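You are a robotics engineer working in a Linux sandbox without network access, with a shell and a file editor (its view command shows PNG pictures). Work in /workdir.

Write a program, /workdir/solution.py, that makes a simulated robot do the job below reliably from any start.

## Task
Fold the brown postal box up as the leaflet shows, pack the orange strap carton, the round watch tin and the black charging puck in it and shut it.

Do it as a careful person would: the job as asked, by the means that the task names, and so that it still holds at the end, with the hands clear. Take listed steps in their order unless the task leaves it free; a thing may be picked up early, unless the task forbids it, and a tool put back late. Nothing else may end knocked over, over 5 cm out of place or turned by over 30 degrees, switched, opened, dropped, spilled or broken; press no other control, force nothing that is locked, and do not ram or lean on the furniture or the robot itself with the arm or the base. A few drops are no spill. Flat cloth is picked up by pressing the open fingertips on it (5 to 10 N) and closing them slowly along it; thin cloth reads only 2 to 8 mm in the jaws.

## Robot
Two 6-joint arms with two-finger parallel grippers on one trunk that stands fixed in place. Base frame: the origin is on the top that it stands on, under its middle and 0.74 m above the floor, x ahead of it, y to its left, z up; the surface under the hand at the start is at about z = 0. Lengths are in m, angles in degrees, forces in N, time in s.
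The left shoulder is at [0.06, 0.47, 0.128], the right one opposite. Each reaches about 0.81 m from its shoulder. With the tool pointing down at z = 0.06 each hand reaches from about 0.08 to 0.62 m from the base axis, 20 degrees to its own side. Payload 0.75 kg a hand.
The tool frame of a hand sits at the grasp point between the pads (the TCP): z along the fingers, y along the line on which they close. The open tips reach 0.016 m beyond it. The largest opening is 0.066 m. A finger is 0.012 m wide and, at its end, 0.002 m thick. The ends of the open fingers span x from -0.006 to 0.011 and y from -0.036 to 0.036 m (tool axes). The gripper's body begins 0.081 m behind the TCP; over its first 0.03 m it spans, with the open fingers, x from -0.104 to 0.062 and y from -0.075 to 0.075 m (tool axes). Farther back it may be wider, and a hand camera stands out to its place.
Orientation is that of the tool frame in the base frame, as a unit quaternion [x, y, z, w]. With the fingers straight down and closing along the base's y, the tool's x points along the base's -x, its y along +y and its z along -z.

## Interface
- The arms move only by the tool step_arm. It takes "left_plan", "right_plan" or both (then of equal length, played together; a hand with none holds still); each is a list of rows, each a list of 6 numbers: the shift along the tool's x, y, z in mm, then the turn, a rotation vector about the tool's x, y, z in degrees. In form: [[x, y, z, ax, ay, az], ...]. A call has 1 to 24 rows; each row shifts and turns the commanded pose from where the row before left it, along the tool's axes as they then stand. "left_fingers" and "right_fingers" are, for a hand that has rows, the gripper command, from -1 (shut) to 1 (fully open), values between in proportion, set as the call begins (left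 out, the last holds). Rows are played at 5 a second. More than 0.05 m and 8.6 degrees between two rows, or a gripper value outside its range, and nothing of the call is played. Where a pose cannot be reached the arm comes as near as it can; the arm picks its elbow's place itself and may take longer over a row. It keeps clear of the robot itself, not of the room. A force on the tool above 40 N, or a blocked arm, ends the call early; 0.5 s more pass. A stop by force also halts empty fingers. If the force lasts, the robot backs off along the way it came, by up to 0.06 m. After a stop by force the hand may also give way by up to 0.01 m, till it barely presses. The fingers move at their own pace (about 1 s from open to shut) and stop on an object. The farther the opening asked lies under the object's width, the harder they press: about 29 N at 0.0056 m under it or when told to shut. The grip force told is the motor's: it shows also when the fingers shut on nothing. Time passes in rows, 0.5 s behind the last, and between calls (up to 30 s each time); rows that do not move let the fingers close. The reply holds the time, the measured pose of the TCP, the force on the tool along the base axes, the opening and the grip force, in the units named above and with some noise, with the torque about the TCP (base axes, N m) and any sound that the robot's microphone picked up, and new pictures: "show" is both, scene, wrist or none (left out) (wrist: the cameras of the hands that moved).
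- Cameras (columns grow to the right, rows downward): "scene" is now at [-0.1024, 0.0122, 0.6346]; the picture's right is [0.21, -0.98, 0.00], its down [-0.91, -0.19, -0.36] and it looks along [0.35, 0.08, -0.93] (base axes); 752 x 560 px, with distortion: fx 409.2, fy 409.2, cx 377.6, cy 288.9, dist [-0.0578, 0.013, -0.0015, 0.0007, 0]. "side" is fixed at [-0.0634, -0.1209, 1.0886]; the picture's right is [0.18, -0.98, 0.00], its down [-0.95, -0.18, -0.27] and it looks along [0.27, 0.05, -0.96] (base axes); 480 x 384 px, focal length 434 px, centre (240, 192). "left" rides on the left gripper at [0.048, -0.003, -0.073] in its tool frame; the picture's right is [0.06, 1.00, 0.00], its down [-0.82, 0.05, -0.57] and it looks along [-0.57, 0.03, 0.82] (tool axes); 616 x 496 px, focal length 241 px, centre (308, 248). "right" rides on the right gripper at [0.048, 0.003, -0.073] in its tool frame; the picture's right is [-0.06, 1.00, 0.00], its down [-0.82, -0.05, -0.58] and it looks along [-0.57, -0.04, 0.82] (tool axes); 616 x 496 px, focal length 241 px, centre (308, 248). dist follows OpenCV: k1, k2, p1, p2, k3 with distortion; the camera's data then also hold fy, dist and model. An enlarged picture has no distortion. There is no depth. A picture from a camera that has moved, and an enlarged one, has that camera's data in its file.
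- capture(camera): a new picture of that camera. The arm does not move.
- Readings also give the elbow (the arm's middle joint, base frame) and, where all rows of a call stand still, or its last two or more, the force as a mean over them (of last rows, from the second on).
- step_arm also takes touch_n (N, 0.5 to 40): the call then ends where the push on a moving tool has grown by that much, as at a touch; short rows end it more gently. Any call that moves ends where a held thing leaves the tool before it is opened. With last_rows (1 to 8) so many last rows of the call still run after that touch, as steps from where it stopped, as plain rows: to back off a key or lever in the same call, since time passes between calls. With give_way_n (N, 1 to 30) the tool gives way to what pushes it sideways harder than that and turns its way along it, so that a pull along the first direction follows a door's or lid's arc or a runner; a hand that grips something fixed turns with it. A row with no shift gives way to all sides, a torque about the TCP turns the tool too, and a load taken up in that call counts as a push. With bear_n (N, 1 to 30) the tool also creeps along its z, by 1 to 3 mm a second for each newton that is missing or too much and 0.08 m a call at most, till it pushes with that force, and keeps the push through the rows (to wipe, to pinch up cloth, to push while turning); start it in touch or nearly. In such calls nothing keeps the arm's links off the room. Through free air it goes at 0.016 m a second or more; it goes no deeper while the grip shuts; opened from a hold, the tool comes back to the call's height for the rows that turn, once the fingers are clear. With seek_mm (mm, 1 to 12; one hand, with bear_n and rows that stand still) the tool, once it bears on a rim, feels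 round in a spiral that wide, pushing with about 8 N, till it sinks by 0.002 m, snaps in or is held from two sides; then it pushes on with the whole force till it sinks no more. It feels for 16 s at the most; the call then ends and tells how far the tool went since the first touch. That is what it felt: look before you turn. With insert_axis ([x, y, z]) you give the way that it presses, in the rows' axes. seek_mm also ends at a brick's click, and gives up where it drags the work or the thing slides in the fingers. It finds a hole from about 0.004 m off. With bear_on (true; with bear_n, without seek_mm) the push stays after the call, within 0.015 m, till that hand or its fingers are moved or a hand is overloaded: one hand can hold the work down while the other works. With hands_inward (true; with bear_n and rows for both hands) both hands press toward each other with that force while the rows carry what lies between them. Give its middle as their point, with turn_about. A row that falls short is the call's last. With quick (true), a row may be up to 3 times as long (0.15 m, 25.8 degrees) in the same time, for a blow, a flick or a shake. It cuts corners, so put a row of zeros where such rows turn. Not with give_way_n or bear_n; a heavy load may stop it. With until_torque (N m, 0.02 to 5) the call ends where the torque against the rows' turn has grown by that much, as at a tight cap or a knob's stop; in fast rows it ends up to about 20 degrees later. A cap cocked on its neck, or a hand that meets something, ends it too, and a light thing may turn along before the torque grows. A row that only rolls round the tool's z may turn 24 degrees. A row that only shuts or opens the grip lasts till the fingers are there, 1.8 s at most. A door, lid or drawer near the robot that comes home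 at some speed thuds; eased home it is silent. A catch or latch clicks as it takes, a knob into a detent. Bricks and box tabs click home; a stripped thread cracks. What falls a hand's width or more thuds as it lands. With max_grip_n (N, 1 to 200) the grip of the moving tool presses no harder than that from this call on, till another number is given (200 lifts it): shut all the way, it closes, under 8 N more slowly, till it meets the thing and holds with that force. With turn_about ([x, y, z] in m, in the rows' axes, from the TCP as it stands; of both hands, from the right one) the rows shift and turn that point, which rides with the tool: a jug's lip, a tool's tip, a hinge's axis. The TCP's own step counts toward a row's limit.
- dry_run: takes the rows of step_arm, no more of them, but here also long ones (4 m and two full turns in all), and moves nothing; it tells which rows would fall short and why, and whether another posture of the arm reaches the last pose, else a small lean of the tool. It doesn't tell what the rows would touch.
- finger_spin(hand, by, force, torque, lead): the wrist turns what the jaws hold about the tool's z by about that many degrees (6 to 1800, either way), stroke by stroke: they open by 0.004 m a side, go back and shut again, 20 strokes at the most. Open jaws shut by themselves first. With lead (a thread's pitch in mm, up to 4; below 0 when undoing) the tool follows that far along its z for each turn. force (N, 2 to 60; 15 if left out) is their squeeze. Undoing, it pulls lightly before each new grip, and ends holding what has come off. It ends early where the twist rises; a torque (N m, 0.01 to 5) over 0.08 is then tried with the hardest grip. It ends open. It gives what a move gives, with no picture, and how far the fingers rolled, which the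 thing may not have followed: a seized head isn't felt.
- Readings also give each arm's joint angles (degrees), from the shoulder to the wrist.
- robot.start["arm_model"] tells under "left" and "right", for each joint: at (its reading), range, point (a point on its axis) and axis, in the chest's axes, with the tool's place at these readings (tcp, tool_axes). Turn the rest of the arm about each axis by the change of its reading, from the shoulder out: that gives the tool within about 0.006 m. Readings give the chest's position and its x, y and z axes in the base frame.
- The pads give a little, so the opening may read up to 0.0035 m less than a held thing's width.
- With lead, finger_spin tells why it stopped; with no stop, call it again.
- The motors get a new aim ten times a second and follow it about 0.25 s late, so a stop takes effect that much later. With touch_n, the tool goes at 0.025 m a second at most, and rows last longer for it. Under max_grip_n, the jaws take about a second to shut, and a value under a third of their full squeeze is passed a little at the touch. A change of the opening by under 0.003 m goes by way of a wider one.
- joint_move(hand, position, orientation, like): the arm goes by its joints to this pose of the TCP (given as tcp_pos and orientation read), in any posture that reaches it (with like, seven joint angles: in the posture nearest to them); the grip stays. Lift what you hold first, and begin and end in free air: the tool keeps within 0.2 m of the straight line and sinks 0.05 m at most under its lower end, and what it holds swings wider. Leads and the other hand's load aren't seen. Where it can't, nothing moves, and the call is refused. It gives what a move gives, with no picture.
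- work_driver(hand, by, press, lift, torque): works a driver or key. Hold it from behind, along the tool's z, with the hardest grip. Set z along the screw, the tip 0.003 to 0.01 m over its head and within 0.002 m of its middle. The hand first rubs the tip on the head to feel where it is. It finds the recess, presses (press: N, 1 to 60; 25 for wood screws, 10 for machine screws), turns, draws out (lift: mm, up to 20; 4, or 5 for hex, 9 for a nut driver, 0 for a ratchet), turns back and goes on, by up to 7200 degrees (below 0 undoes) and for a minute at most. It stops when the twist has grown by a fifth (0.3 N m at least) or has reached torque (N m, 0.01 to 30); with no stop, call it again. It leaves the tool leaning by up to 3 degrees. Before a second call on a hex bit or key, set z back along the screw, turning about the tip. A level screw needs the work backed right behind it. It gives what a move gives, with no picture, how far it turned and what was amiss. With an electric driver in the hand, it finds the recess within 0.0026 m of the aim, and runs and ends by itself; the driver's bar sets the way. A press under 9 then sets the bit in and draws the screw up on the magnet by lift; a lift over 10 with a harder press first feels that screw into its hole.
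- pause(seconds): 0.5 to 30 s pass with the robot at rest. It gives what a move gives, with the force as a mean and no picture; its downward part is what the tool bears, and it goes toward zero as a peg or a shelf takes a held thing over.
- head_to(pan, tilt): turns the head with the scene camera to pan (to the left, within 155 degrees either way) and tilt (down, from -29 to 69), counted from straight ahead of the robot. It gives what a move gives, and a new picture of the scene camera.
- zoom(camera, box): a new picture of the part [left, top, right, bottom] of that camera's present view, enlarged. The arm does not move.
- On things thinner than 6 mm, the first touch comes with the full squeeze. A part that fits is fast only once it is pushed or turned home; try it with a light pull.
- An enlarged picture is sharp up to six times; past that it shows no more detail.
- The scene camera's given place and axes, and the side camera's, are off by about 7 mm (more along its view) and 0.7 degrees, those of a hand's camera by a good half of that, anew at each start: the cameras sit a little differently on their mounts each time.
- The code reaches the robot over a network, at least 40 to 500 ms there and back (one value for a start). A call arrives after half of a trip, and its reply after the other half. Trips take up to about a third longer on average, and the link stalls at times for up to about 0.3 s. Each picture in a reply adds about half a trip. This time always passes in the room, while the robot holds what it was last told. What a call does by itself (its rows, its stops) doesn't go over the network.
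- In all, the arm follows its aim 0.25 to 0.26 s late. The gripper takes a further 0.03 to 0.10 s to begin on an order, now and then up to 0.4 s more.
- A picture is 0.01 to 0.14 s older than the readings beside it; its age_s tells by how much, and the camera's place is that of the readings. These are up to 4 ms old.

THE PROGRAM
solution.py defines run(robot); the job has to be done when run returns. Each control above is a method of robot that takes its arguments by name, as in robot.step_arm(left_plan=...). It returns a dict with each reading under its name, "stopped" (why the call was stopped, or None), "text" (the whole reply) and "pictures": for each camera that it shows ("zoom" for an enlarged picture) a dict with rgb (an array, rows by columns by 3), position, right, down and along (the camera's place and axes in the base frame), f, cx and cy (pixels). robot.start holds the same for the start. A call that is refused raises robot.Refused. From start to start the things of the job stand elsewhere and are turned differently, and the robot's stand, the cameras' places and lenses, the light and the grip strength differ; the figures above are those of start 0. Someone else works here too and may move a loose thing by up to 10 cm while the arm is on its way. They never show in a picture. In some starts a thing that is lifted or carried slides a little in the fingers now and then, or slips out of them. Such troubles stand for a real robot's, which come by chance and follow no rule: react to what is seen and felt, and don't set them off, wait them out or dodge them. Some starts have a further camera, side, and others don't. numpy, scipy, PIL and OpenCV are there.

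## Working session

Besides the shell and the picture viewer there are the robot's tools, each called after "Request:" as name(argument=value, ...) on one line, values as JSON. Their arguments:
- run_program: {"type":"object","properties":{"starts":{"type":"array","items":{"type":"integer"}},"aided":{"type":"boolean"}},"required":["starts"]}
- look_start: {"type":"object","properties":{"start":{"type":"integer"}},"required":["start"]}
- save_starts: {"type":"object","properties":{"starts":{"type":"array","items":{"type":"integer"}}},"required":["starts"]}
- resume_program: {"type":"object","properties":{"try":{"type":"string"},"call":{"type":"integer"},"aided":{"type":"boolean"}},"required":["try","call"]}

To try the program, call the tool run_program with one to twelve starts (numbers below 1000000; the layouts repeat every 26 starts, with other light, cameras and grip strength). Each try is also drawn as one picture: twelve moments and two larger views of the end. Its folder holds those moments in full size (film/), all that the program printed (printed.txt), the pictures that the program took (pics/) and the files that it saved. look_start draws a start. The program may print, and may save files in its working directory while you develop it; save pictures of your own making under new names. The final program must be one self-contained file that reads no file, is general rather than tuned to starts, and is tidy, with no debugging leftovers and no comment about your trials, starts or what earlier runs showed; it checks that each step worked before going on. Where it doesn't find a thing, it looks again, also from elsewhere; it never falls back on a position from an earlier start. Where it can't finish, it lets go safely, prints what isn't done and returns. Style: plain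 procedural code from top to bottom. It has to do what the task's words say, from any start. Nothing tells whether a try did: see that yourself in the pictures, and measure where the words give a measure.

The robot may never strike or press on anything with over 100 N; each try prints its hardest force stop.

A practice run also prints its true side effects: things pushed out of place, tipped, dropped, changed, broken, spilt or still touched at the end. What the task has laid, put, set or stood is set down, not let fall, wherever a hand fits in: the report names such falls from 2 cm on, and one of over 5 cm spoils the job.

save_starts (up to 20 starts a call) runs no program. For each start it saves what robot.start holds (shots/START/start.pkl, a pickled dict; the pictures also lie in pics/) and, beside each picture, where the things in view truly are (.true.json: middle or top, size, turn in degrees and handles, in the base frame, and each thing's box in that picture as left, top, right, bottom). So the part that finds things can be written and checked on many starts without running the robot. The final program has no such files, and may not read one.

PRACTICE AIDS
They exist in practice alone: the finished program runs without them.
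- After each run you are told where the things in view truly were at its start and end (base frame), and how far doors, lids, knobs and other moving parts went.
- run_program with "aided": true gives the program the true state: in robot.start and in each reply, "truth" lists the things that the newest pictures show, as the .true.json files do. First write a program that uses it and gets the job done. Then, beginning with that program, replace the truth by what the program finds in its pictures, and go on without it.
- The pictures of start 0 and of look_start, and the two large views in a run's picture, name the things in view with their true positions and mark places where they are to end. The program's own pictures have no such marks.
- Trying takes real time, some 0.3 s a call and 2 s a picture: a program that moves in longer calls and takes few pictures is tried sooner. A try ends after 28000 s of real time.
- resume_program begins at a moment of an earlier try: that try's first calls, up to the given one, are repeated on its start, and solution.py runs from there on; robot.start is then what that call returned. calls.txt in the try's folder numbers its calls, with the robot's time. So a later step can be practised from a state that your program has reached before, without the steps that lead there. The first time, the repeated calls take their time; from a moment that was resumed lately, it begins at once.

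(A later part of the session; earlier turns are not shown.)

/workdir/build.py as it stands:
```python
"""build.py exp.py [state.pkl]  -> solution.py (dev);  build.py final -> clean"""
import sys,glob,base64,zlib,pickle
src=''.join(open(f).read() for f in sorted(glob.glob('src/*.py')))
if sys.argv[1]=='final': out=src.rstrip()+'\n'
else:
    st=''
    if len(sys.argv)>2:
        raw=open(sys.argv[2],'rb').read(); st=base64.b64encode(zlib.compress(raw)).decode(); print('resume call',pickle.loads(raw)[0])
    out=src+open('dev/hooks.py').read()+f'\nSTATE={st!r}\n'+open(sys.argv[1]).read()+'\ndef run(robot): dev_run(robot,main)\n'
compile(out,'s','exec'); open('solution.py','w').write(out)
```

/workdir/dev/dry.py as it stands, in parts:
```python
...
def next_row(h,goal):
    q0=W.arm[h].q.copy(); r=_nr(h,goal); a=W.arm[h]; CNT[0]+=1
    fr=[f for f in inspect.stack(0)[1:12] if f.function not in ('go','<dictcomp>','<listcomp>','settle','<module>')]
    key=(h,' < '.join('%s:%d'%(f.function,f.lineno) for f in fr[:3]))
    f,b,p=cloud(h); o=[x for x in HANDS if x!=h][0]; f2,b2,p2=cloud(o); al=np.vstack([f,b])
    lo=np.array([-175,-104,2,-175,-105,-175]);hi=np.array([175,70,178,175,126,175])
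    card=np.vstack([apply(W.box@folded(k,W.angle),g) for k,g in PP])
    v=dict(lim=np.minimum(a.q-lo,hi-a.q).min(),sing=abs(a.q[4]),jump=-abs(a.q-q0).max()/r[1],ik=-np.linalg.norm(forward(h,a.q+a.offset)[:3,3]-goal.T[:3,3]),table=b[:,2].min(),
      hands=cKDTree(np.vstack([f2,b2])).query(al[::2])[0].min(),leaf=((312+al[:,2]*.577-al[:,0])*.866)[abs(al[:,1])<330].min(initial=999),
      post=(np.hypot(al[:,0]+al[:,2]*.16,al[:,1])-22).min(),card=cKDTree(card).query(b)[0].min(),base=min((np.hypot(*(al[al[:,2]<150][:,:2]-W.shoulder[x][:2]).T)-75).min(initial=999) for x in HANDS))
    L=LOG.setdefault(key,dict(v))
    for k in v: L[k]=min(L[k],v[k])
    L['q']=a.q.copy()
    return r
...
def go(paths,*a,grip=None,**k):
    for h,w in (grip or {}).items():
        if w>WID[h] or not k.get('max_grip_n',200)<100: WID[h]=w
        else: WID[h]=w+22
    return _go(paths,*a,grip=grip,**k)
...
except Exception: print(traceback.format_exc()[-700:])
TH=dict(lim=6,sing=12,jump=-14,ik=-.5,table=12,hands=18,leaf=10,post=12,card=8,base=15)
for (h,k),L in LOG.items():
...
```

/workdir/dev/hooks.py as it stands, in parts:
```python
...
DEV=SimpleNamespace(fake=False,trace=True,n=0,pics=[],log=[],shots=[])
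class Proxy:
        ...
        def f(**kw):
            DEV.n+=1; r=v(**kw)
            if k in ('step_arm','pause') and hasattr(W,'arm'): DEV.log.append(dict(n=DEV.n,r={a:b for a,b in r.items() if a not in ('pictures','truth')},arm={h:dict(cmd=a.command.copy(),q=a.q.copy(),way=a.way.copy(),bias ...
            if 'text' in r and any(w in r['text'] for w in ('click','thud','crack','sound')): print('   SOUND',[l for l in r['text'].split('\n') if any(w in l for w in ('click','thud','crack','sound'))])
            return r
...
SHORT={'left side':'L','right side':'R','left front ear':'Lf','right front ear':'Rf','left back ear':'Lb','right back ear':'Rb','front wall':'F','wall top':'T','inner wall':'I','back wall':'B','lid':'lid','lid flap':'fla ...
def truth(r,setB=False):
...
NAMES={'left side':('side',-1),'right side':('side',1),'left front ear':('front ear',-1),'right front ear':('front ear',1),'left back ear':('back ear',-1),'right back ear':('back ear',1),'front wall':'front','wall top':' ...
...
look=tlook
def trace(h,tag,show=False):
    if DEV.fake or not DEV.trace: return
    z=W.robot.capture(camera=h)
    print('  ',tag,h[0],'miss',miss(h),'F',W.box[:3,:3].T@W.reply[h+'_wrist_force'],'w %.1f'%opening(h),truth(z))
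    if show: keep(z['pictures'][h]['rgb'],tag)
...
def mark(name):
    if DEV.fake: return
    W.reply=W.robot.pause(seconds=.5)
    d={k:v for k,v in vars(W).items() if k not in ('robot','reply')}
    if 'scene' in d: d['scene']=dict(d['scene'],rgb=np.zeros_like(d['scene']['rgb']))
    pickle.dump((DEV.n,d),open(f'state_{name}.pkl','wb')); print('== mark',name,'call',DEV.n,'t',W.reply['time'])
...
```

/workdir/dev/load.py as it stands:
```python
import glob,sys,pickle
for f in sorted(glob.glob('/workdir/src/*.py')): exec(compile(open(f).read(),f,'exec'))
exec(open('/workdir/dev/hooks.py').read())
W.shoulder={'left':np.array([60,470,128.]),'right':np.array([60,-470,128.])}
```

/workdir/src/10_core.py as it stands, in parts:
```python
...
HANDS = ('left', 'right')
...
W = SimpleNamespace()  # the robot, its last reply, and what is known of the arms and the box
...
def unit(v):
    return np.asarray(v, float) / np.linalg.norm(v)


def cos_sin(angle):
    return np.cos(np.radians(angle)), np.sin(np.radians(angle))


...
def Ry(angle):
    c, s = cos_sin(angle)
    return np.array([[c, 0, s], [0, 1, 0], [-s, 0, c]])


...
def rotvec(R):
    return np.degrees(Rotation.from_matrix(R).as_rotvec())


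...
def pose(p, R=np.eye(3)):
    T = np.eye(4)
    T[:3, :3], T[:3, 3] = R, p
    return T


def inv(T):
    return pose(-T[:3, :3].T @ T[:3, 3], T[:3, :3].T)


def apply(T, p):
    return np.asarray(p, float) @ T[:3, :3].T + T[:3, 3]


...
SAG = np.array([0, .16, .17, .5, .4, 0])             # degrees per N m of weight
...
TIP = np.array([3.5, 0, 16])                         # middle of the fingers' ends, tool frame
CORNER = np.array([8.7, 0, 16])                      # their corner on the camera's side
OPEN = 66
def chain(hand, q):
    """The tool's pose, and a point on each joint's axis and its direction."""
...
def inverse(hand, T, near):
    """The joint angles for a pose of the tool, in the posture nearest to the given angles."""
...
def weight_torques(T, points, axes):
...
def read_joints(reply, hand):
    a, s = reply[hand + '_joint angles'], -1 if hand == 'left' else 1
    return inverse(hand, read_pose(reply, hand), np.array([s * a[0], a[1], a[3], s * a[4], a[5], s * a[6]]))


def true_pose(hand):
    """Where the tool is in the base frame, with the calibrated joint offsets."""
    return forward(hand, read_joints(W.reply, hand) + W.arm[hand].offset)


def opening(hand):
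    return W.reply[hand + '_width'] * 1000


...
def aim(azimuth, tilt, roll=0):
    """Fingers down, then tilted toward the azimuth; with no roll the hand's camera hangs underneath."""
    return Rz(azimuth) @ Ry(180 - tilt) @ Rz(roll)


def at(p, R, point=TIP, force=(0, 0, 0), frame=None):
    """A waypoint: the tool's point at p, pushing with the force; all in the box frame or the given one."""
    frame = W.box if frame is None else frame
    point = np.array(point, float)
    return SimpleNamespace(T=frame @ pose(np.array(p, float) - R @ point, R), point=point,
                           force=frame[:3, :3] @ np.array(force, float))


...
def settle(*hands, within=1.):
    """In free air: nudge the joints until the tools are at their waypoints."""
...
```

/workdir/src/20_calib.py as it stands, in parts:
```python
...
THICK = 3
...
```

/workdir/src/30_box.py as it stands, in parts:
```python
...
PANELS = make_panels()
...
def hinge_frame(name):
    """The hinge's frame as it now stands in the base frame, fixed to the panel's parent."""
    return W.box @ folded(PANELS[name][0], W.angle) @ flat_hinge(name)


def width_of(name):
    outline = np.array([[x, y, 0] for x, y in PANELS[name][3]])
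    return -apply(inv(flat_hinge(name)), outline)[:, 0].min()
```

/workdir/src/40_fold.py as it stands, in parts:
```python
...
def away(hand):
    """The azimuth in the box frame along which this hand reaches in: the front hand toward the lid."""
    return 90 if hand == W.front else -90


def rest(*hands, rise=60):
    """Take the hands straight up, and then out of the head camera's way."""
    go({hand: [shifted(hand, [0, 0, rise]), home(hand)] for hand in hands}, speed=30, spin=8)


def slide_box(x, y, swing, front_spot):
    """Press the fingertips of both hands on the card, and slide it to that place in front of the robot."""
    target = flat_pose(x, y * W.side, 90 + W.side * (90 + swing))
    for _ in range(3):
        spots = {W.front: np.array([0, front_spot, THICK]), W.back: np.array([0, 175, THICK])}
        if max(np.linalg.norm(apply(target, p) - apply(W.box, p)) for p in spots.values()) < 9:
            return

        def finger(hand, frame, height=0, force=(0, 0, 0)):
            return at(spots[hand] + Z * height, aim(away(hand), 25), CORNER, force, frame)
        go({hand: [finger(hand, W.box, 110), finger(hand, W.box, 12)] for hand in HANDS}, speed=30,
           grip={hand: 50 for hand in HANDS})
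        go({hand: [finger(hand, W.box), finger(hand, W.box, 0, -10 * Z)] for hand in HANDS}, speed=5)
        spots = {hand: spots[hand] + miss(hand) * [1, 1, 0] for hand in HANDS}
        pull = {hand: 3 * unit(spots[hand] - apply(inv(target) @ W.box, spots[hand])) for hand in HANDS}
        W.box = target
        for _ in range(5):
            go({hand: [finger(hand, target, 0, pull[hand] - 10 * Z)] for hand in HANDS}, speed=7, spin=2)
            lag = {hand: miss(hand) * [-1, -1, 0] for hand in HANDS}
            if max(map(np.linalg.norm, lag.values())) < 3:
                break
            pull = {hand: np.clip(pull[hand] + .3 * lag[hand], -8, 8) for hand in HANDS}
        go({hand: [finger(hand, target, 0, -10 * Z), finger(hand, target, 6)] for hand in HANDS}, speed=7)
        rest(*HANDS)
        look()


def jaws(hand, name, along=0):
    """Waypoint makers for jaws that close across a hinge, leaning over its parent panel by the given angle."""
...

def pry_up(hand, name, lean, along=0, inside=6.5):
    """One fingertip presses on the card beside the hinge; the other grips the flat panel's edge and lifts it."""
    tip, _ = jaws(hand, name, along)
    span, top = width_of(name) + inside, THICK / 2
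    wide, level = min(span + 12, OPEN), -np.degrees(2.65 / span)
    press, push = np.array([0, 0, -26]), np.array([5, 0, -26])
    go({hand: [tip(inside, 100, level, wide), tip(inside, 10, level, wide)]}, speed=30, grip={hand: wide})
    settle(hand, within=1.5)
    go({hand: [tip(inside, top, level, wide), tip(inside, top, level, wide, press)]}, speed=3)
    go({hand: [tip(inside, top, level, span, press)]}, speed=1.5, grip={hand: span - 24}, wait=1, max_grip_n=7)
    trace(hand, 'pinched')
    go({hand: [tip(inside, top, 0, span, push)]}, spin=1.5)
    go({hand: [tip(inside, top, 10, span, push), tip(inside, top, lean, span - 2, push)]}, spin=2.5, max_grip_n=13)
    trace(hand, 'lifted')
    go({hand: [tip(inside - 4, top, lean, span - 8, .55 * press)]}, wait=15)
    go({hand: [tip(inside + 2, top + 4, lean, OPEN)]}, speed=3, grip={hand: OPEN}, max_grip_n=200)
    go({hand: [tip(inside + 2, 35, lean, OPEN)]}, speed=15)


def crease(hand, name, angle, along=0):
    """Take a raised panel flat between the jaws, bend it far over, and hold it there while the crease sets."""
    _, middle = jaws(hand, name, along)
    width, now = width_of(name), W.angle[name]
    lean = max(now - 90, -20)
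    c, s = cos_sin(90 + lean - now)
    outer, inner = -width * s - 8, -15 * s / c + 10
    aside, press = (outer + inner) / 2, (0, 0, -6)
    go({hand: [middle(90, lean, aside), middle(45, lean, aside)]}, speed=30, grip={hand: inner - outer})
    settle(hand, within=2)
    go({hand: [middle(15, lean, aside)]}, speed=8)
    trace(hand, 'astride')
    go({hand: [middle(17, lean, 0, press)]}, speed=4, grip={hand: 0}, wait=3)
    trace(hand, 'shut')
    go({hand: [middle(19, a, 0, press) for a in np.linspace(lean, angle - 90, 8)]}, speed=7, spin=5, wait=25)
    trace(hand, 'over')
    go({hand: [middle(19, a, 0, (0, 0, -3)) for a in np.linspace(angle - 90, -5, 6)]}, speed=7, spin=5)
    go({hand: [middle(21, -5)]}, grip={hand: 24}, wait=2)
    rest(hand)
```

```bash
cd /workdir && python3 - <<'E'
s=open('src/40_fold.py').read()
s=s.replace("            if max(map(np.linalg.norm, lag.values())) < 3:","            trace(W.back, 'slide')\n            if max(map(np.linalg.norm, lag.values())) < 3:")
a=s.index("def pry_up"); b=s.index("def crease")
s=s[:a]+'''def pry_up(hand, name, angle, along=0, inside=6.5):
    """One fingertip presses on the card beside the hinge; the other grips the low panel's edge and lifts it."""
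    tip, _ = jaws(hand, name, along)
    now = W.angle[name]
    span, top = width_of(name) * cos_sin(now)[0] + inside, THICK / 2
    wide, level, lean = min(span + 10, OPEN), -np.degrees(2.7 / span), angle - now
    press, push = np.array([0, 0, -30]), np.array([6.5, 0, -30])
    go({hand: [tip(inside, 100, level, wide), tip(inside, 10, level, wide)]}, speed=30, grip={hand: wide})
    settle(hand, within=1.5)
    go({hand: [tip(inside, top, level, wide), tip(inside, top, level, wide, press)]}, speed=3)
    go({hand: [tip(inside, top, level, span, press)]}, speed=1.5, grip={hand: span - 24}, wait=1, max_grip_n=7)
    st(hand, name, 'pinched')
    go({hand: [tip(inside, top, level + 2, span, push)]}, spin=1)
    go({hand: [tip(inside, top, level + 8, span, push)]}, spin=1, max_grip_n=11)
    st(hand, name, 'start')
    go({hand: [tip(inside, top, lean, span - 2, push)]}, spin=2)
    st(hand, name, 'lifted')
    go({hand: [tip(inside - 2, top, lean, span - 4, .6 * press)]}, wait=15)
    go({hand: [tip(inside + 2, top + 4, lean, OPEN)]}, speed=3, grip={hand: OPEN}, max_grip_n=200)
    go({hand: [tip(inside + 2, 35, lean, OPEN)]}, speed=15)
    rest(hand)


'''+s[b:]
s=s.replace("trace(hand, 'astride')","st(hand, name, 'astride')").replace("trace(hand, 'shut')","st(hand, name, 'shut')").replace("trace(hand, 'over')","st(hand, name, 'over')")
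open('src/40_fold.py','w').write(s)
s=open('dev/hooks.py').read()
s+='''
def dry(**k):
    if DEV.fake:
        for n,v in k.items(): W.angle[NAMES[{b:a for a,b in SHORT.items()}[n]]]=v
def st(h,name,tag):
    if DEV.fake or not DEV.trace: return 0
    z=W.robot.capture(camera=h); t={x['name']:x for x in z.get('truth',[])}; k='brown postal box '+{b:a for a,b in NAMES.items()}[name]
    a=t[k]['now'] if k in t else None
    F=hinge_frame(name); T=inv(F)@true_pose(h); w=opening(h); p=sorted([apply(T,(3.5,s*w/2,16)) for s in (-1,1)],key=lambda p:p[0])
    print('  ',tag,'a',a,'phi %.1f'%np.degrees(np.arctan2(-T[0,2],-T[2,2])),'in',p[1],'out',p[0][::2],'w %.1f g %.1f'%(w,W.reply[h+'_finger_force']),truth(z)[:14])
    return a
'''
open('dev/hooks.py','w').write(s)
E
cat > exp.py <<'E'
def main(robot):
    for h in HANDS: W.arm[h].bias[:]=0
    W.angle={k:0. for k in PANELS if k!='floor'}; W.side=1; W.front,W.back=HANDS
    look('start',False)
    h=W.back
    for s,x,sw,k in ((1,163,2,'R'),(-1,138,4,'L')):
        slide_box(x,-76,sw,-90)
        for _ in range(3):
            pry_up(h,('side',s),50); dry(**{k:24}); look('pry')
            if W.angle['side',s]>20: break
        crease(h,('side',s),138); dry(**{k:82}); look('crease')
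        mark('s'+k)
E
python3 dev/dry.py runs/009_start0/state_cal.pkl && python3 build.py exp.py runs/009_start0/state_cal.pkl
```

```text
r crease:87 < main:11 {'post': 6} [49, 23, 100, 36, 58, -59]
r crease:89 < main:11 {'leaf': 10, 'post': 6} [50, 25, 103, 38, 53, -62]
r crease:91 < main:11 {'post': 6} [52, 21, 107, 38, 52, -61]
r crease:93 < main:11 {'jump': -22} [88, 17, 131, -100, 39, 71]
r crease:95 < main:11 {'jump': -16} [59, 15, 114, 29, 37, -55]
time 148.6
resume call 25
```

Request:
resume_program(try="009_start0", call=25, aided=true)

```text
start 0: the program ran to its end; ended at 339 s after 203 calls; force stops 0; side effects: post box right front ear is still touched; picture: runs/022_start0/film.png
truly, at the start (base frame, m): brown postal box middle [0.195, -0.045, 0.002], turned 164.0 degrees; orange strap carton middle [0.11, 0.253, 0.013], turned 111.0 degrees; brown postal box inside top [0.195, -0.047, 0.003], turned 164.0 degrees; round watch tin middle [0.038, 0.229, 0.014], turned 108.0 degrees; black charging puck middle [0.179, 0.275, 0.013], turned 108.0 degrees; brown postal box left lid wing middle [0.239, -0.254, 0.002], turned to 0.0 degrees (shut 90.0, open 0.0); goods tray middle [0.11, 0.253, 0.006], turned 108.0 degrees; brown postal box lid flap middle [0.12, -0.307, 0.002], turned to 0.0 degrees (shut 90.0, open 0.0); brown postal box left back ear middle [0.275, -0.167, 0.002], turned to 0.0 degrees (shut 90.0, open 0.0); brown postal box inner wall middle [0.236, 0.099, 0.002], turned to 0.0 degrees (shut 90.0, open 0.0); brown postal box lid middle [0.144, -0.224, 0.002], turned to 0.0 degrees (shut 90.0, open 0.0); brown postal box wall top middle [0.229, 0.073, 0.002], turned to -0.0 degrees (shut 90.0,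 open 0.0); brown postal box front wall middle [0.221, 0.047, 0.002], turned to -0.0 degrees (shut 90.0, open 0.0); brown postal box left front ear middle [0.328, 0.018, 0.002], turned to -0.0 degrees (shut 90.0, open 0.0); brown postal box right front ear middle [0.116, 0.079, 0.002], turned to -0.0 degrees (shut 90.0, open 0.0); postal box leaflet middle [0.464, -0.016, 0.133], turned -83.0 degrees
truly, at the end (base frame, m): brown postal box middle [0.144, -0.075, 0.002], turned 180.0 degrees; orange strap carton middle [0.11, 0.253, 0.013], turned 111.0 degrees; brown postal box inside top [0.144, -0.077, 0.003], turned 180.0 degrees; round watch tin middle [0.038, 0.229, 0.014], turned 108.0 degrees; black charging puck middle [0.179, 0.275, 0.013], turned 108.0 degrees; brown postal box lid flap middle [0.144, -0.347, 0.002], turned to 0.2 degrees (shut 90.0, open 0.0); brown postal box left lid wing middle [0.244, -0.265, 0.002], turned to 0.4 degrees (shut 90.0, open 0.0); brown postal box lid middle [0.144, -0.262, 0.002], turned to -0.0 degrees (shut 90.0, open 0.0); goods tray middle [0.11, 0.253, 0.006], turned 108.0 degrees; brown postal box left back ear middle [0.235, -0.171, 0.025], turned to -1.1 degrees (shut 90.0, open 0.0); brown postal box right lid wing middle [0.044, -0.264, 0.002], turned to 0.2 degrees (shut 90.0, open 0.0); brown postal box back wall middle [0.144, -0.171, 0.002], turned to 0.0 degrees (shut 90.0, open 0.0); brown postal box right back ear middle [0.054, -0.17, 0.025], turned to -1.0 degrees (shut 90.0, open 0.0); brown postal box left side middle [0.235, -0.075, 0.025], turned to 80.4 degrees (shut 90.0, open 0.0); brown postal box inner wall middle [0.145, 0.075, 0.002], turned to 0.0 degrees (shut 90.0, open 0.0); brown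 postal box left front ear middle [0.236, 0.022, 0.025], turned to -1.1 degrees (shut 90.0, open 0.0)
truly, parts that move: brown postal box left lid wing turns from 90 (shut) to 0 (open) degrees: 0 at the start, 0 to 0.4 on the way, 0.4 at the end; brown postal box lid flap turns from 90 (shut) to 0 (open) degrees: 0 at the start, 0 to 0.3 on the way, 0.2 at the end; brown postal box left back ear turns from 90 (shut) to 0 (open) degrees: 0 at the start, -5.3 to 0.2 on the way, -1.1 at the end; brown postal box inner wall turns from 90 (shut) to 0 (open) degrees: 0 at the start, 0 to 0 on the way, 0 at the end; brown postal box lid turns from 90 (shut) to 0 (open) degrees: 0 at the start, -0.1 to 0.1 on the way, -0 at the end; brown postal box wall top turns from 90 (shut) to 0 (open) degrees: -0 at the start, -0 to 0.2 on the way, 0.1 at the end; brown postal box front wall turns from 90 (shut) to 0 (open) degrees: -0 at the start, -0 to 0.3 on the way, 0.1 at the end; brown postal box left front ear turns from 90 (shut) to 0 (open) degrees: -0 at the start, -5.1 to 0.1 on the way, -1.1 at the end
box -10,2,1 
LOOK pry 111.7 box 175,-76,181 moved -9,0,1  
   pinched a 0.3 phi -2.6 in [ 8.3 -4.4  0.7] out [-47.5  -1.9] w 55.8 g 7.9 dbox 0,0,-0 
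   start a 9.0 phi 4.7 in [ 8.8 -4.5  1. ] out [-46.4   5.5] w 55.4 g 8.3 dbox -1,-1,1 R
   lifted a 9.6 phi 47.1 in [10.2 -3.5  3.1] out [-11.9  26.8] w 32.4 g 0.1 dbox -1,-1,1 R
LOOK pry 147.5 box 176,-75,182 moved -1,-1,1  
   pinched a 9.6 phi -2.7 in [ 6.9 -4.2  0.6] out [-46.6  -2. ] w 53.6 g 7.3 dbox 0,0,-0 R=
   start a 18.4 phi 4.8 in [ 7.  -4.1  0.9] out [-45.7   5.3] w 52.9 g 8.3 dbox 0,0,-0 R=
   lifted a 63.8 phi 47.7 in [ 4.7 -2.4  3.3] out [-26.   37.1] w 45.7 g 7.4 dbox -2,-2,1 R
LOOK pry 183.4 box 179,-74,183 moved -3,-1,1 R=33 
   astride a 32.8 phi -20.2 in [-5.3 -3.1 15.8] out [-38.7   3.5] w 35.6 g 0.1 dbox 0,0,-0 R=
   shut a 67.7 phi -19.9 in [-7.7 -1.9 21.7] out [-9.8 20.9] w 2.2 g 29.0 dbox 0,1,-1 R=
   over a 137.5 phi 46.9 in [21.3 -1.2 16.4] out [20.1 17.7] w 1.8 g 29.1 dbox -2,1,-0 R
LOOK crease 214.9 box 180,-76,183 moved -1,2,-0 R=80 
== mark sR call 148 t 216.6
   slide r miss [ 6.8 10.1  0.4] F [-5.7 -2.8  0.8] w 50.0 dbox -8,1,0 Rf=1 Rb=-1
   slide r miss [7.  8.8 1. ] F [-1.6 -3.8  1.5] w 50.0 dbox -7,1,0 Rf=2 Rb=-1
   slide r miss [4.1 8.3 1. ] F [1.4 2.1 0.9] w 50.0 dbox -5,2,0 Rf=3 Rb=-1
   slide r miss [2.1 6.4 2.2] F [ 0.7  1.4 -0.7] w 50.0 dbox -5,2,0 Rf=3 Rb=-1
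   slide r miss [2.3 6.  2.5] F [4.4 2.1 0. ] w 50.0 dbox -5,2,0 Rf=3 Rb=-1
LOOK  235.8 box 143,-76,184 moved -5,1,0 R=84 
   pinched a 0.2 phi -2.1 in [4.8 2.8 2. ] out [-48.    0.1] w 52.9 g 7.8 dbox -1,0,-0 R
   start a 7.7 phi 4.4 in [8.8 4.1 1.5] out [-43.7   5.6] w 52.6 g 8.6 dbox 3,1,-1 L=
   lifted a 5.5 phi 46.4 in [10.9  5.4  2.5] out [-7.7 22.1] w 27.0 g 0.2 dbox 6,-0,-2 L
LOOK pry 270.7 box 140,-75,182 moved 3,-1,-2 L=6 R=84 
   pinched a 5.7 phi -2.4 in [7.9 3.3 1.8] out [-47.9  -0.5] w 55.8 g 4.8 dbox -1,0,-0 L
   start a 13.7 phi 4.2 in [10.9  4.5  1.6] out [-44.3   5.6] w 55.4 g 8.9 dbox 2,-0,-1 L
   lifted a 58.0 phi 42.0 in [12.2  5.8  2.2] out [-24.9  35.7] w 50.0 g 8.5 dbox 5,-1,-2 L
LOOK pry 306.1 box 137,-74,179 moved 3,-1,-3 L=27 R=84 
   astride a 27.1 phi -19.7 in [-8.6  2.1 18.2] out [-43.5   5.7] w 37.1 g 0.2 dbox 0,0,-0 L=
   shut a 68.3 phi -19.0 in [-11.3  -1.7  29.1] out [-13.4  28.4] w 2.2 g 28.9 dbox -1,-0,1 L
   over a 138.2 phi 47.5 in [21.6 -0.  19.2] out [20.3 20.5] w 1.8 g 29.3 dbox -1,-2,-0 
LOOK crease 337.6 box 139,-73,180 moved -2,-1,1 L=80 
== mark sL call 228 t 339.3
```

```bash
cd /workdir && head -14 runs/022_start0/printed.txt | cut -c1-150
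python3 - <<'E'
s=open('src/40_fold.py').read()
s=s.replace("0, -10 * Z)","0, -18 * Z)").replace("- 10 * Z)","- 18 * Z)").replace("3 * unit(spots","4 * unit(spots").replace("spin=1, max_grip_n=11","spin=1, max_grip_n=13")
s+='''

def hold(hand, spot, push=(0, 0, 0)):
    """Press the open fingertips on the card, so that the box stays where it is."""
    def finger(height, force=(0, 0, 0)):
        return at([*spot, THICK + height], aim(away(hand), 30), CORNER, force)
    go({hand: [finger(110), finger(12)]}, speed=30, grip={hand: 44})
    go({hand: [finger(0), finger(0, -28 * Z), finger(0, push - 28 * Z)]}, speed=5)


def push_ear(hand, name, angle):
    """Sweep an ear round its hinge with the shut fingertips, and keep it there while the crease sets."""
    frame, s = inv(W.box) @ hinge_frame(name), name[1]
    frame = frame @ pose([0, np.sign(frame[2, 1]) * 17, 0])
    R = aim(away(hand) * (1 - s * .2), 28)

    def finger(a, gap=0, height=0, force=0):
        return at(apply(frame, Ry(a) @ [-42, 0, -6 - gap]) + Z * height, R, force=frame[:3, :3] @ Ry(a) @ Z * force)
    now = W.angle[name]
    go({hand: [finger(now, 16, 110), finger(now, 16, 45)]}, speed=30, grip={hand: 0})
    go({hand: [finger(now, 16)] + [finger(a, force=1 + a / 50) for a in np.linspace(now, angle, 10)]}, speed=7)
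    settle(hand, within=2)
    go({hand: [W.arm[hand].goal]}, wait=18)
    trace(hand, 'ear')
    go({hand: [finger(a) for a in np.linspace(angle, 75, 4)] + [finger(75, 5, 50)]}, speed=12)
'''
open('src/40_fold.py','w').write(s)
s=open('dev/dry.py').read()
s=s.replace("post=(np.hypot(al[:,0]+al[:,2]*.16,al[:,1])-22).min()","post=(np.hypot(al[:,0]+al[:,2]*.16,al[:,1])-np.where(al[:,2]<40,50,22)).min(),tray=(al[:,2]-24)[al[:,1]>150].min(initial=999)").replace("base=15)","base=15,tray=10)")
open('dev/dry.py','w').write(s)
E
cat > exp.py <<'E'
def main(robot):
    for h in HANDS: W.arm[h].bias[:]=0
    W.angle={k:0. for k in PANELS if k!='floor'}; W.side=1; W.front,W.back=HANDS
    look('start',False)
    h=W.back
    for s,x,sw,k in ((-1,135,0,'L'),(1,179,-5,'R')):
        slide_box(x,-72,sw,-90)
        for _ in range(3):
            pry_up(h,('side',s),50); dry(**{k:24}); look('pry',False)
            if W.angle['side',s]>20: break
        crease(h,('side',s),138); dry(**{k:82}); look('crease')
    mark('sides')
    hold(W.back,(0,40))
    for s in (-1,1): push_ear(W.front,('front ear',s),140)
    rest(*HANDS); dry(Lf=84,Rf=84); look('ears')
    mark('ears')
E
python3 dev/dry.py runs/009_start0/state_cal.pkl && python3 build.py exp.py runs/009_start0/state_cal.pkl
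```

```text
LOOK start 31.4 box 189,-43,164 moved 0,0,-0  
   slide r miss [1.4 1.4 0.1] F [ 2.5 -1.9  5.5] w 50.0 dbox -13,-4,-7 
   slide r miss [1.2 1.7 0. ] F [ 2.4 -2.5  7.9] w 50.0 dbox -12,-4,-7 
   slide r miss [1.4 2.1 0. ] F [ 0.4 -2.   5.1] w 50.0 dbox -11,-3,-6 
   slide r miss [1.4 2.1 0.1] F [ 4.  -0.4  7.2] w 50.0 dbox -11,-3,-6 
LOOK  49.9 box 174,-72,176 moved -11,-3,-6  
   slide r miss [ 0.8 -0.2  0.2] F [7.  0.2 8. ] w 50.0 dbox -7,-2,-3 
   slide r miss [ 0.8 -0.1  0.2] F [ 6.1 -0.1  7.9] w 50.0 dbox -7,-2,-3 
   slide r miss [0.5 0.1 0.1] F [9.3 1.4 9.8] w 50.0 dbox -6,-2,-3 
LOOK  66.2 box 169,-74,179 moved -6,-2,-3  
   slide r miss [0.9 1.1 0.3] F [ 6.4 -0.9  4.3] w 50.0 dbox -4,1,-2 
LOOK  80.4 box 166,-76,180 moved -3,0,-2  
   pinched a 0.2 phi -2.7 in [ 3.3 -6.   0.4] out [-47.7  -2. ] w 51.1 g 7.7 dbox 1,-0,-0 
   start a 7.5 phi 4.6 in [ 7.2 -8.2  1.1] out [-38.7   4.9] w 46.1 g 6.0 dbox -9,1,1 R=
r pry_up:63 < main:9 {'post': 5} [90, 21, 102, -5, 57, 9]
r pry_up:65 < main:9 {'post': 1} [90, 22, 103, -5, 56, 9]
r pry_up:66 < main:9 {'post': 5} [90, 22, 103, -5, 56, 8]
r pry_up:68 < main:9 {'post': 10} [88, 21, 103, -3, 56, 6]
r pry_up:69 < main:9 {'post': 11} [85, 21, 103, 4, 56, -1]
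r crease:87 < main:11 {'post': -13} [103, 10, 121, -45, 39, 48]
r crease:89 < main:11 {'post': -4} [102, 13, 123, -51, 34, 53]
r crease:91 < main:11 {'post': 3} [98, 11, 124, -49, 33, 48]
r crease:93 < main:11 {'jump': -19} [58, 23, 119, 67, 58, -63]
time 204.2
resume call 25
```

```bash
cd /workdir && sed -i "s/            trace(W.back, 'slide')/            trace(W.front, 'slide'); trace(W.back, 'slide')/" src/40_fold.py && sed -i "s/pry_up(h,('side',s),50)/pry_up(h,('side',s),50,-15*(s>0))/; s/crease(h,('side',s),138)/crease(h,('side',s),138,-28*(s>0))/" exp.py && python3 dev/dry.py runs/009_start0/state_cal.pkl && python3 build.py exp.py runs/009_start0/state_cal.pkl
```

```text
r crease:87 < main:11 {'post': 6} [105, 6, 127, -47, 38, 51]
r crease:89 < main:11 {'post': 12} [103, 9, 129, -53, 33, 57]
r crease:93 < main:11 {'jump': -19} [56, 20, 125, 67, 58, -66]
time 204.0
resume call 25
```

Request:
resume_program(try="009_start0", call=25, aided=true)

```text
start 0: the program ran to its end; ended at 379 s after 230 calls; force stops 0; side effects: none; picture: runs/023_start0/film.png
truly, at the start (base frame, m): brown postal box middle [0.195, -0.045, 0.002], turned 164.0 degrees; orange strap carton middle [0.11, 0.253, 0.013], turned 111.0 degrees; brown postal box inside top [0.195, -0.047, 0.003], turned 164.0 degrees; round watch tin middle [0.038, 0.229, 0.014], turned 108.0 degrees; black charging puck middle [0.179, 0.275, 0.013], turned 108.0 degrees; brown postal box left lid wing middle [0.239, -0.254, 0.002], turned to 0.0 degrees (shut 90.0, open 0.0); goods tray middle [0.11, 0.253, 0.006], turned 108.0 degrees; brown postal box lid flap middle [0.12, -0.307, 0.002], turned to 0.0 degrees (shut 90.0, open 0.0); brown postal box left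 back ear middle [0.275, -0.167, 0.002], turned to 0.0 degrees (shut 90.0, open 0.0); brown postal box inner wall middle [0.236, 0.099, 0.002], turned to 0.0 degrees (shut 90.0, open 0.0); brown postal box lid middle [0.144, -0.224, 0.002], turned to 0.0 degrees (shut 90.0, open 0.0); brown postal box wall top middle [0.229, 0.073, 0.002], turned to -0.0 degrees (shut 90.0, open 0.0); brown postal box front wall middle [0.221, 0.047, 0.002], turned to -0.0 degrees (shut 90.0, open 0.0); brown postal box left front ear middle [0.328, 0.018, 0.002], turned to -0.0 degrees (shut 90.0, open 0.0); brown postal box right front ear middle [0.116, 0.079, 0.002], turned to -0.0 degrees (shut 90.0, open 0.0); postal box leaflet middle [0.464, -0.016, 0.133], turned -83.0 degrees
truly, at the end (base frame, m): brown postal box middle [0.223, -0.079, 0.002], turned 175.0 degrees; orange strap carton middle [0.11, 0.253, 0.013], turned 111.0 degrees; brown postal box inside top [0.223, -0.081, 0.003], turned 175.0 degrees; round watch tin middle [0.038, 0.229, 0.014], turned 108.0 degrees; black charging puck middle [0.179, 0.275, 0.013], turned 108.0 degrees; brown postal box lid flap middle [0.201, -0.351, 0.002], turned to 0.4 degrees (shut 90.0, open 0.0); brown postal box lid middle [0.208, -0.265, 0.002], turned to -0.0 degrees (shut 90.0, open 0.0); brown postal box left lid wing middle [0.308, -0.276, 0.002], turned to 0.5 degrees (shut 90.0, open 0.0); goods tray middle [0.11, 0.253, 0.006], turned 108.0 degrees; brown postal box right lid wing middle [0.108, -0.26, 0.002], turned to 0.4 degrees (shut 90.0, open 0.0); brown postal box left back ear middle [0.308, -0.182, 0.024], turned to -1.0 degrees (shut 90.0, open 0.0); brown postal box back wall middle [0.215, -0.175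, 0.002], turned to 0.0 degrees (shut 90.0, open 0.0); brown postal box right back ear middle [0.105, -0.166, 0.002], turned to 0.2 degrees (shut 90.0, open 0.0); brown postal box left side middle [0.316, -0.087, 0.025], turned to 74.1 degrees (shut 90.0, open 0.0); brown postal box inner wall middle [0.235, 0.07, 0.002], turned to 0.0 degrees (shut 90.0, open 0.0); brown postal box wall top middle [0.233, 0.043, 0.002], turned to 0.8 degrees (shut 90.0, open 0.0)
truly, parts that move: brown postal box left lid wing turns from 90 (shut) to 0 (open) degrees: 0 at the start, 0 to 0.5 on the way, 0.5 at the end; brown postal box lid flap turns from 90 (shut) to 0 (open) degrees: 0 at the start, 0 to 0.4 on the way, 0.4 at the end; brown postal box left back ear turns from 90 (shut) to 0 (open) degrees: 0 at the start, -5.5 to 0.1 on the way, -1 at the end; brown postal box inner wall turns from 90 (shut) to 0 (open) degrees: 0 at the start, 0 to 0 on the way, 0 at the end; brown postal box lid turns from 90 (shut) to 0 (open) degrees: 0 at the start, -0.1 to 0.2 on the way, -0 at the end; brown postal box wall top turns from 90 (shut) to 0 (open) degrees: -0 at the start, -0 to 1.3 on the way, 0.8 at the end; brown postal box front wall turns from 90 (shut) to 0 (open) degrees: -0 at the start, -0 to 0.4 on the way, -0 at the end; brown postal box left front ear turns from 90 (shut) to 0 (open) degrees: -0 at the start, -5.3 to 142.9 on the way, 81.2 at the end
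1 L=80 
   slide l miss [11.3  1.   0.4] F [11.  -7.6 19.8] w 49.3 dbox 12,2,0 Lf=-1 Lb=-1 T=1
   slide r miss [ 2.6  2.9 -0.1] F [ 7.8  5.6 13.2] w 49.3 dbox 12,2,0 Lf=-1 Lb=-1 T=1
   slide l miss [7.5 1.  0.3] F [ 9.9 -5.  16.1] w 50.0 dbox 9,3,0 Lf=-1 Lb=-1 T=1
   slide r miss [ 0.7  2.7 -0.1] F [4.1 4.1 8.8] w 49.3 dbox 9,3,0 Lf=-1 Lb=-1 T=1
   slide l miss [6.4 0.9 0.2] F [10.6 -5.2 16.8] w 50.4 dbox 8,3,0 Lf=-1 Lb=-1 T=1
   slide r miss [-0.2  2.7 -0.1] F [3.  2.6 8.8] w 49.7 dbox 7,3,0 Lf=-1 Lb=-1 T=1
   slide l miss [4.9 0.5 0.4] F [ 9.3 -1.5 19.2] w 50.4 dbox 7,3,0 Lf=-1 Lb=-1 T=1
   slide r miss [-1.7  2.2  0.2] F [0.2 1.  3.9] w 49.7 dbox 7,3,0 Lf=-1 Lb=-1 T=1
   slide l miss [4.8 0.5 0.4] F [ 9.4 -2.1 19.2] w 50.4 dbox 7,3,0 Lf=-1 Lb=-1 T=1
   slide r miss [-1.8  2.2  0. ] F [0.8 5.1 7. ] w 49.7 dbox 7,3,0 Lf=-1 Lb=-1 T=1
LOOK  183.7 box 173,-72,175 moved 6,1,0 L=80 
   pinched a 0.5 phi -2.6 in [  2.4 -20.9   0.5] out [-48.6  -1.8] w 51.1 g 4.2 dbox 1,0,-0 L=
   start a 0.3 phi 3.6 in [  9.7 -22.1   1.9] out [-20.4   3.8] w 30.2 g 0.0 dbox -24,-0,-1
   lifted a 0.3 phi 45.3 in [ 22.2 -20.5   3.1] out [ 1.2 24.3] w 29.9 g 0.1 dbox -24,-0,-1
LOOK pry 214.2 box 197,-74,174 moved -24,-0,-1 L=80 
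   pinched a 0.2 phi -2.2 in [  4.  -20.3   0.6] out [-47.8  -1.4] w 51.8 g 7.1 dbox 1,1,-0 L=
   start a 0.0 phi 4.1 in [  5.6 -22.5   1.5] out [-24.5   3.6] w 30.2 g 0.0 dbox -14,2,1 L
   lifted a 0.1 phi 46.0 in [ 14.4 -20.3   2.9] out [-5.9 23.9] w 29.2 g 0.1 dbox -15,1,1 L
LOOK pry 249.9 box 208,-75,175 moved -11,-0,1 L=80 
   pinched a 0.1 phi -2.2 in [  7.4 -20.3   0.7] out [-47.9  -1.4] w 55.4 g 8.3 dbox 1,0,-0 L=
   start a 0.0 phi 4.2 in [  8.5 -21.8   3.5] out [-21.6   5.7] w 30.2 g 0.0 dbox -13,1,-0 
   lifted a 0.1 phi 46.1 in [ 14.  -21.    2.9] out [-6.2 23.9] w 29.2 g 0.0 dbox -16,1,-0 
LOOK pry 285.9 box 220,-75,175 moved -12,-1,-0 L=80 
   astride a 0.0 phi -20.3 in [-33.4 -25.9  15.1] out [-53.3   7.8] w 21.2 g 0.1 dbox 0,0,-0 L=
   shut a 0.0 phi -20.0 in [ -4.6 -29.8  22.3] out [-4.6 22.3] w 0.0 g 21.7 dbox 0,0,-0 L=
   over a 0.0 phi 47.1 in [ 15.8 -26.4  19.7] out [15.8 19.7] w 0.0 g 21.4 dbox 0,0,-0 L=
LOOK crease 318.4 box 220,-75,175 moved 0,0,-0 L=80 
== mark sides call 228 t 320.0
   ear l miss [ 0.1 -0.2  1.8] F [-2.8  4.4 -1.8] w 0.0 dbox 0,0,1 L=74 Lf=139 Lb=-1
   ear l miss [-0.6  0.9  1.3] F [-3.5  5.1 -2.1] w 0.0 dbox 0,0,-0 L=74 Lf=81 Lb=-1
LOOK ears 377.4 box 218,-77,175 moved 2,2,-0 L=74 
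== mark ears call 255 t 379.0
```

```bash
cd /workdir && head -24 runs/023_start0/printed.txt | cut -c1-130 | grep -v "slide r"; cat > dev/t4.py <<'E'
exec(open('/workdir/dev/load.py').read())
n,d=pickle.load(open('runs/023_start0/state_sides.pkl','rb')); vars(W).update(d)
L=pickle.load(open('runs/023_start0/log.pkl','rb'))
np.set_printoptions(precision=2,suppress=True,linewidth=200)
K=np.array([100,265,227,40,90,20])
for e in L:
    h='right'; a=e['arm'][h]; r=e['r']
    if a['goal'].force[2]>-25 or e['n']>175: continue
    q=read_joints(r,h); qc=inverse(h,a['cmd'],q); T,p,ax=chain(h,q); w=weight_torques(T,p,ax)
    tau=K*np.radians(qc-q+SAG*w); J=np.cross(ax,(apply(T,a['goal'].point)-p)/1000)
    F=np.linalg.solve(J[:3],tau[:3])
    print(e['n'],a['goal'].force.round(),'spring',F.round(),'read',-np.array(r[h+'_wrist_force']),'way',a['way'].round(1),'bias',a['bias'][:3],'q err',(q-a['q']).round(1))
E
python3 dev/t4.py
```

```text
LOOK start 31.4 box 189,-43,164 moved 0,0,-0  
   slide l miss [-9.6 -5.4 -0.1] F [-5.9 -7.7 14.1] w 50.0 dbox -17,-6,-6 
   slide l miss [-6.  -3.   0.4] F [-7.3 -3.1 13.7] w 51.1 dbox -16,-5,-6 
   slide l miss [-4.7 -2.6 -0.2] F [-9.1 -5.  13.4] w 50.8 dbox -16,-5,-6 
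   slide l miss [-3.2 -1.9  0. ] F [-8.2 -4.6 12.3] w 50.4 dbox -16,-5,-6 
   slide l miss [-1.  -1.4 -0.1] F [-6.1 -7.5 11.2] w 50.4 dbox -16,-5,-6 
LOOK  53.6 box 151,-66,174 moved -16,-6,-6  
   slide l miss [-3.9 -4.3  0. ] F [-7.6  5.6  8.4] w 50.4 dbox -6,-1,-3 
   slide l miss [-2.8 -3.7  0. ] F [-6.9  1.1  7.6] w 50.0 dbox -6,-1,-3 
   slide l miss [-1.5 -3.7  0.2] F [-7.   0.8  7.9] w 50.4 dbox -5,-1,-3 
   slide l miss [-1.1 -3.8  0.1] F [-8.1  2.3  8.6] w 50.4 dbox -5,-1,-3 
   slide l miss [-0.9 -3.8  0. ] F [-7.3 -4.4  8.1] w 50.0 dbox -5,-1,-3 
LOOK  74.0 box 140,-71,178 moved -5,-1,-2  
   pinched a 0.1 phi -2.6 in [4.2 1.2 1.9] out [-47.9  -0.5] w 52.2 g 8.1 dbox -1,-0,-1 
79 [  0.   0. -30.] spring [  4.   6. -37.] read [  3.1  -1.7 -30.6] way [-1.   1.   1.   1.  -1.   0.2] bias [-0.08  0.05 -0.17] q err [ 0.  -0.2  0.2 -0.4  0.1  0.2]
80 [  0.   0. -30.] spring [ -4.  -6. -16.] read [ -1.7  -3.6 -17.1] way [ 1. -1.  1.  1. -1.  1.] bias [-0.08  0.05 -0.17] q err [-0.1 -0.1  0.1 -0.3  0.  -0.1]
82 [ -6.   0. -30.] spring [-10.  -3. -17.] read [ -9.7  -5.7 -15.7] way [ 1. -1.  1. -1. -1.  1.] bias [-0.08  0.05 -0.17] q err [-0.3 -0.2  0.3  0.3 -0.1 -0.2]
83 [ -6.   0. -30.] spring [-12.  -5. -16.] read [ -9.4  -6.7 -15.9] way [ 1. -1.  1. -1. -1.  1.] bias [-0.08  0.05 -0.17] q err [-0.5 -0.1  0.1  1.1  0.2 -0.4]
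85 [ -6.   0. -30.] spring [ -5.   5. -34.] read [ -4.8  -3.7 -23.1] way [ 1.  1.  1. -1.  1.  1.] bias [-0.08  0.05 -0.17] q err [ 0.2  0.   0.2  3.4 -1.1 -0.4]
96 [  0.   0. -30.] spring [  2.   5. -36.] read [ -0.   -2.9 -27.2] way [ 1.  1.  1.  1. -1. -1.] bias [-0.08  0.05 -0.17] q err [ 0.2 -0.2  0.1 -0.6  0.1  0. ]
97 [  0.   0. -30.] spring [ -4.  -7. -15.] read [ -2.9  -3.1 -17.3] way [ 1. -1.  1.  1. -1.  1.] bias [-0.08  0.05 -0.17] q err [ 0.  -0.1  0.1 -0.4  0.1 -0. ]
99 [ -6.   1. -30.] spring [-10.  -4. -16.] read [ -8.8  -4.9 -16.2] way [ 1. -1.  1. -1. -1.  1.] bias [-0.08  0.05 -0.17] q err [-0.2 -0.1  0.2  0.2 -0.  -0.3]
100 [ -6.   1. -30.] spring [ -8.   1. -20.] read [ -9.6  -6.6 -16.9] way [ 1. -1.  1. -1. -1.  1.] bias [-0.08  0.05 -0.17] q err [-0.2 -0.3  0.5  0.9 -0.1  0. ]
102 [ -6.   1. -30.] spring [-12.   1. -34.] read [-10.4  -1.1 -25.3] way [ 1.  1.  1. -1.  1.  1.] bias [-0.08  0.05 -0.17] q err [-1.  -0.1 -0.4  2.6 -0.1 -0.5]
151 [  0.   0. -30.] spring [ -0.   4. -34.] read [-0.9  4.1 -3.8] way [ 1.  1.  1. -1. -1.  1.] bias [-0.08  0.05 -0.17] q err [0.  0.  0.2 0.5 1.2 0.3]
152 [  0.   0. -30.] spring [  2.  -2. -23.] read [ 1.5 -1.9 -2.9] way [-1. -0.  1. -1. -1. -1.] bias [-0.08  0.05 -0.17] q err [ 0.2  0.   0.1  0.6  1.2 -0.3]
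154 [  6.  -1. -30.] spring [  1.  -9. -13.] read [ 0.7 -8.5  3. ] way [-1. -1.  1.  1. -1. -1.] bias [-0.08  0.05 -0.17] q err [-1.3  0.1  0.1 -1.3  1.4  0. ]
155 [  6.  -1. -30.] spring [  1.  -7. -15.] read [-0.5 -7.6  2. ] way [-1. -1.  1.  1.  1. -1.] bias [-0.08  0.05 -0.17] q err [-1.4  0.   0.2 -2.   1.6  0.1]
157 [  6.  -1. -30.] spring [  3.   2. -36.] read [ 4.9  6.4 -1.7] way [-1.  1. -1.  1.  1. -1.] bias [-0.08  0.05 -0.17] q err [-1.2 -0.2 -1.  -5.4 -0.7  0.5]
172 [  0.   0. -30.] spring [ -0.   7. -45.] read [ -2.   -0.2 -12.1] way [ 1.   1.   1.   0.4 -1.   0. ] bias [0.07 0.6  0.6 ] q err [ 0.1 -0.3  0.5  0.8  0.4 -0.2]
173 [  0.   0. -30.] spring [  0.  -2. -34.] read [ 0.9 -0.  -8. ] way [-1.   0.3  1.   0.4 -1.  -1. ] bias [0.07 0.6  0.6 ] q err [-0.1 -0.1  0.3  0.8  0.8 -0.1]
175 [  6.  -1. -30.] spring [  3.  -8. -23.] read [ 2.4 -8.2 -4.8] way [-1.  -1.   1.   1.  -0.9 -1. ] bias [0.07 0.6  0.6 ] q err [-0.7 -0.2  0.4 -0.2  0.9 -0.3]
```

```bash
cd /workdir && python3 - <<'E'
import pickle
L=pickle.load(open('runs/023_start0/log.pkl','rb'))
print(L[0]['r'].keys())
for e in L:
    t=e['r']['text'].split('\n')
    if e['n'] in (79,151): print(e['n'],e['r']['text'][:900])
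    elif not t[0].startswith('done') and not t[0].startswith('time'): print(e['n'],t[0][:260])
E
```

```text
dict_keys(['stopped', 'text', 'time', 'left_tcp_pos', 'left_orientation', 'left_wrist_force', 'left_torque', 'left_width', 'left_finger_force', 'left_joint angles', 'left_elbow', 'right_tcp_pos', 'right_orientation', 'right_wrist_force', 'right_torque', 'right_width', 'right_finger_force', 'right_joint angles', 'right_elbow', "left joints allow a turn about the tool's z of", "right joints allow a turn about the tool's z of", 'chest position', 'chest axes', 'head pan, tilt'])
79 time: 83.8
left_tcp_pos: [0.2389, 0.3929, 0.2467]
left_orientation: [0.388, 0.921, -0.008, 0.018]
left_wrist_force: [-1.8, 0.0, -2.1]
left_torque: [-0.08, -0.02, 0.07]
left_width: 0.05
left_finger_force: 0.1
left_joint angles: [22.5, -32.4, 0.0, 116.1, 0.9, 94.3, -23.2]
left_elbow: [-0.042, 0.5121, 0.413]
right_tcp_pos: [0.2604, -0.0756, 0.0153]
right_orientation: [-0.691, 0.722, 0.0, -0.013]
right_wrist_force: [-3.1, 1.7, 30.6]
right_torque: [-0.29, -0.66, -0.32]
right_width: 0.063
right_finger_force: 0.0
right_joint angles: [62.9, 27.1, 0.0, 93.6, 0.5, 60.8, -24.9]
right_elbow: [0.1461, -0.3009, 0.368]
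right joints allow a turn about the tool's z of: [200.0, -150.0]
chest position: [0.0001, -0.0002, 0.1282]
chest axes: [[1.0, 0.0, 0.0003], [0.0, 1.0, -0.0001], [-0.0003, 0.0001, 1.0]]
head pan, tilt: [0.0, 68.0]
151 time: 191.6
left_tcp_pos: [0.2386, 0.3937, 0.2471]
left_orientation: [0.389, 0.921, -0.009, 0.02]
left_wrist_force: [-0.5, -0.9, -2.7]
left_torque: [-0.06, -0.03, 0.08]
left_width: 0.05
left_finger_force: 0.1
left_joint angles: [22.1, -32.7, 0.0, 116.2, 1.0, 94.3, -23.6]
left_elbow: [-0.0439, 0.5121, 0.4128]
right_tcp_pos: [0.065, -0.0791, 0.0143]
right_orientation: [-0.669, 0.742, -0.035, 0.017]
right_wrist_force: [0.9, -4.1, 3.8]
right_torque: [0.17, 0.0, 0.03]
right_width: 0.0641
right_finger_force: 0.0
right_joint angles: [91.4, 19.3, 0.0, 107.1, -5.0, 55.5, 10.1]
right_elbow: [0.0559, -0.315, 0.3921]
right joints allow a turn about the tool's z of: [0.0, -10.0]
chest position: [0.0001, -0.0002, 0.1282]
chest axes: [[1.0, 0.0, 0.0], [0.0, 1.0, 0.0], [0.0, 0.0, 1.0]]
head pan, tilt: [0.0, 68.0]
```

```bash
cd /workdir && cat > exp.py <<'E'
def main(robot):
    h='right'
    def probe(p,R):
        T=pose(np.array(p,float)-R@TIP,R); up=pose(T[:3,3]+[100,-30,120],R)
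        rows=[]; c=W.arm[h].command
        for G in (up,T):
            d=inv(c)@G; rows.append([float(v) for v in np.r_[d[:3,3],rotvec(d[:3,:3])]]); c=G
        r=robot.dry_run(**{h+'_plan':rows}); return r['text']
    print(probe([60,-79,-25],aim(90,0))); print(probe([160,-79,-25],aim(90,0)))
    ok=probe([160,-79,-25],aim(90,0)).split('\n')[0][:25]
    for tilt in (0,25):
      for z in (3,-25):
        for y in (-60,-80,-110,-140):
            print(tilt,z,y,' '.join('%d%s'%(x,'.' if probe([x,y,z],aim(90,tilt)).startswith(ok) else 'X') for x in (30,45,55,65,75,85,95)))
E
python3 build.py exp.py runs/009_start0/state_cal.pkl
```

```text
resume call 25
```

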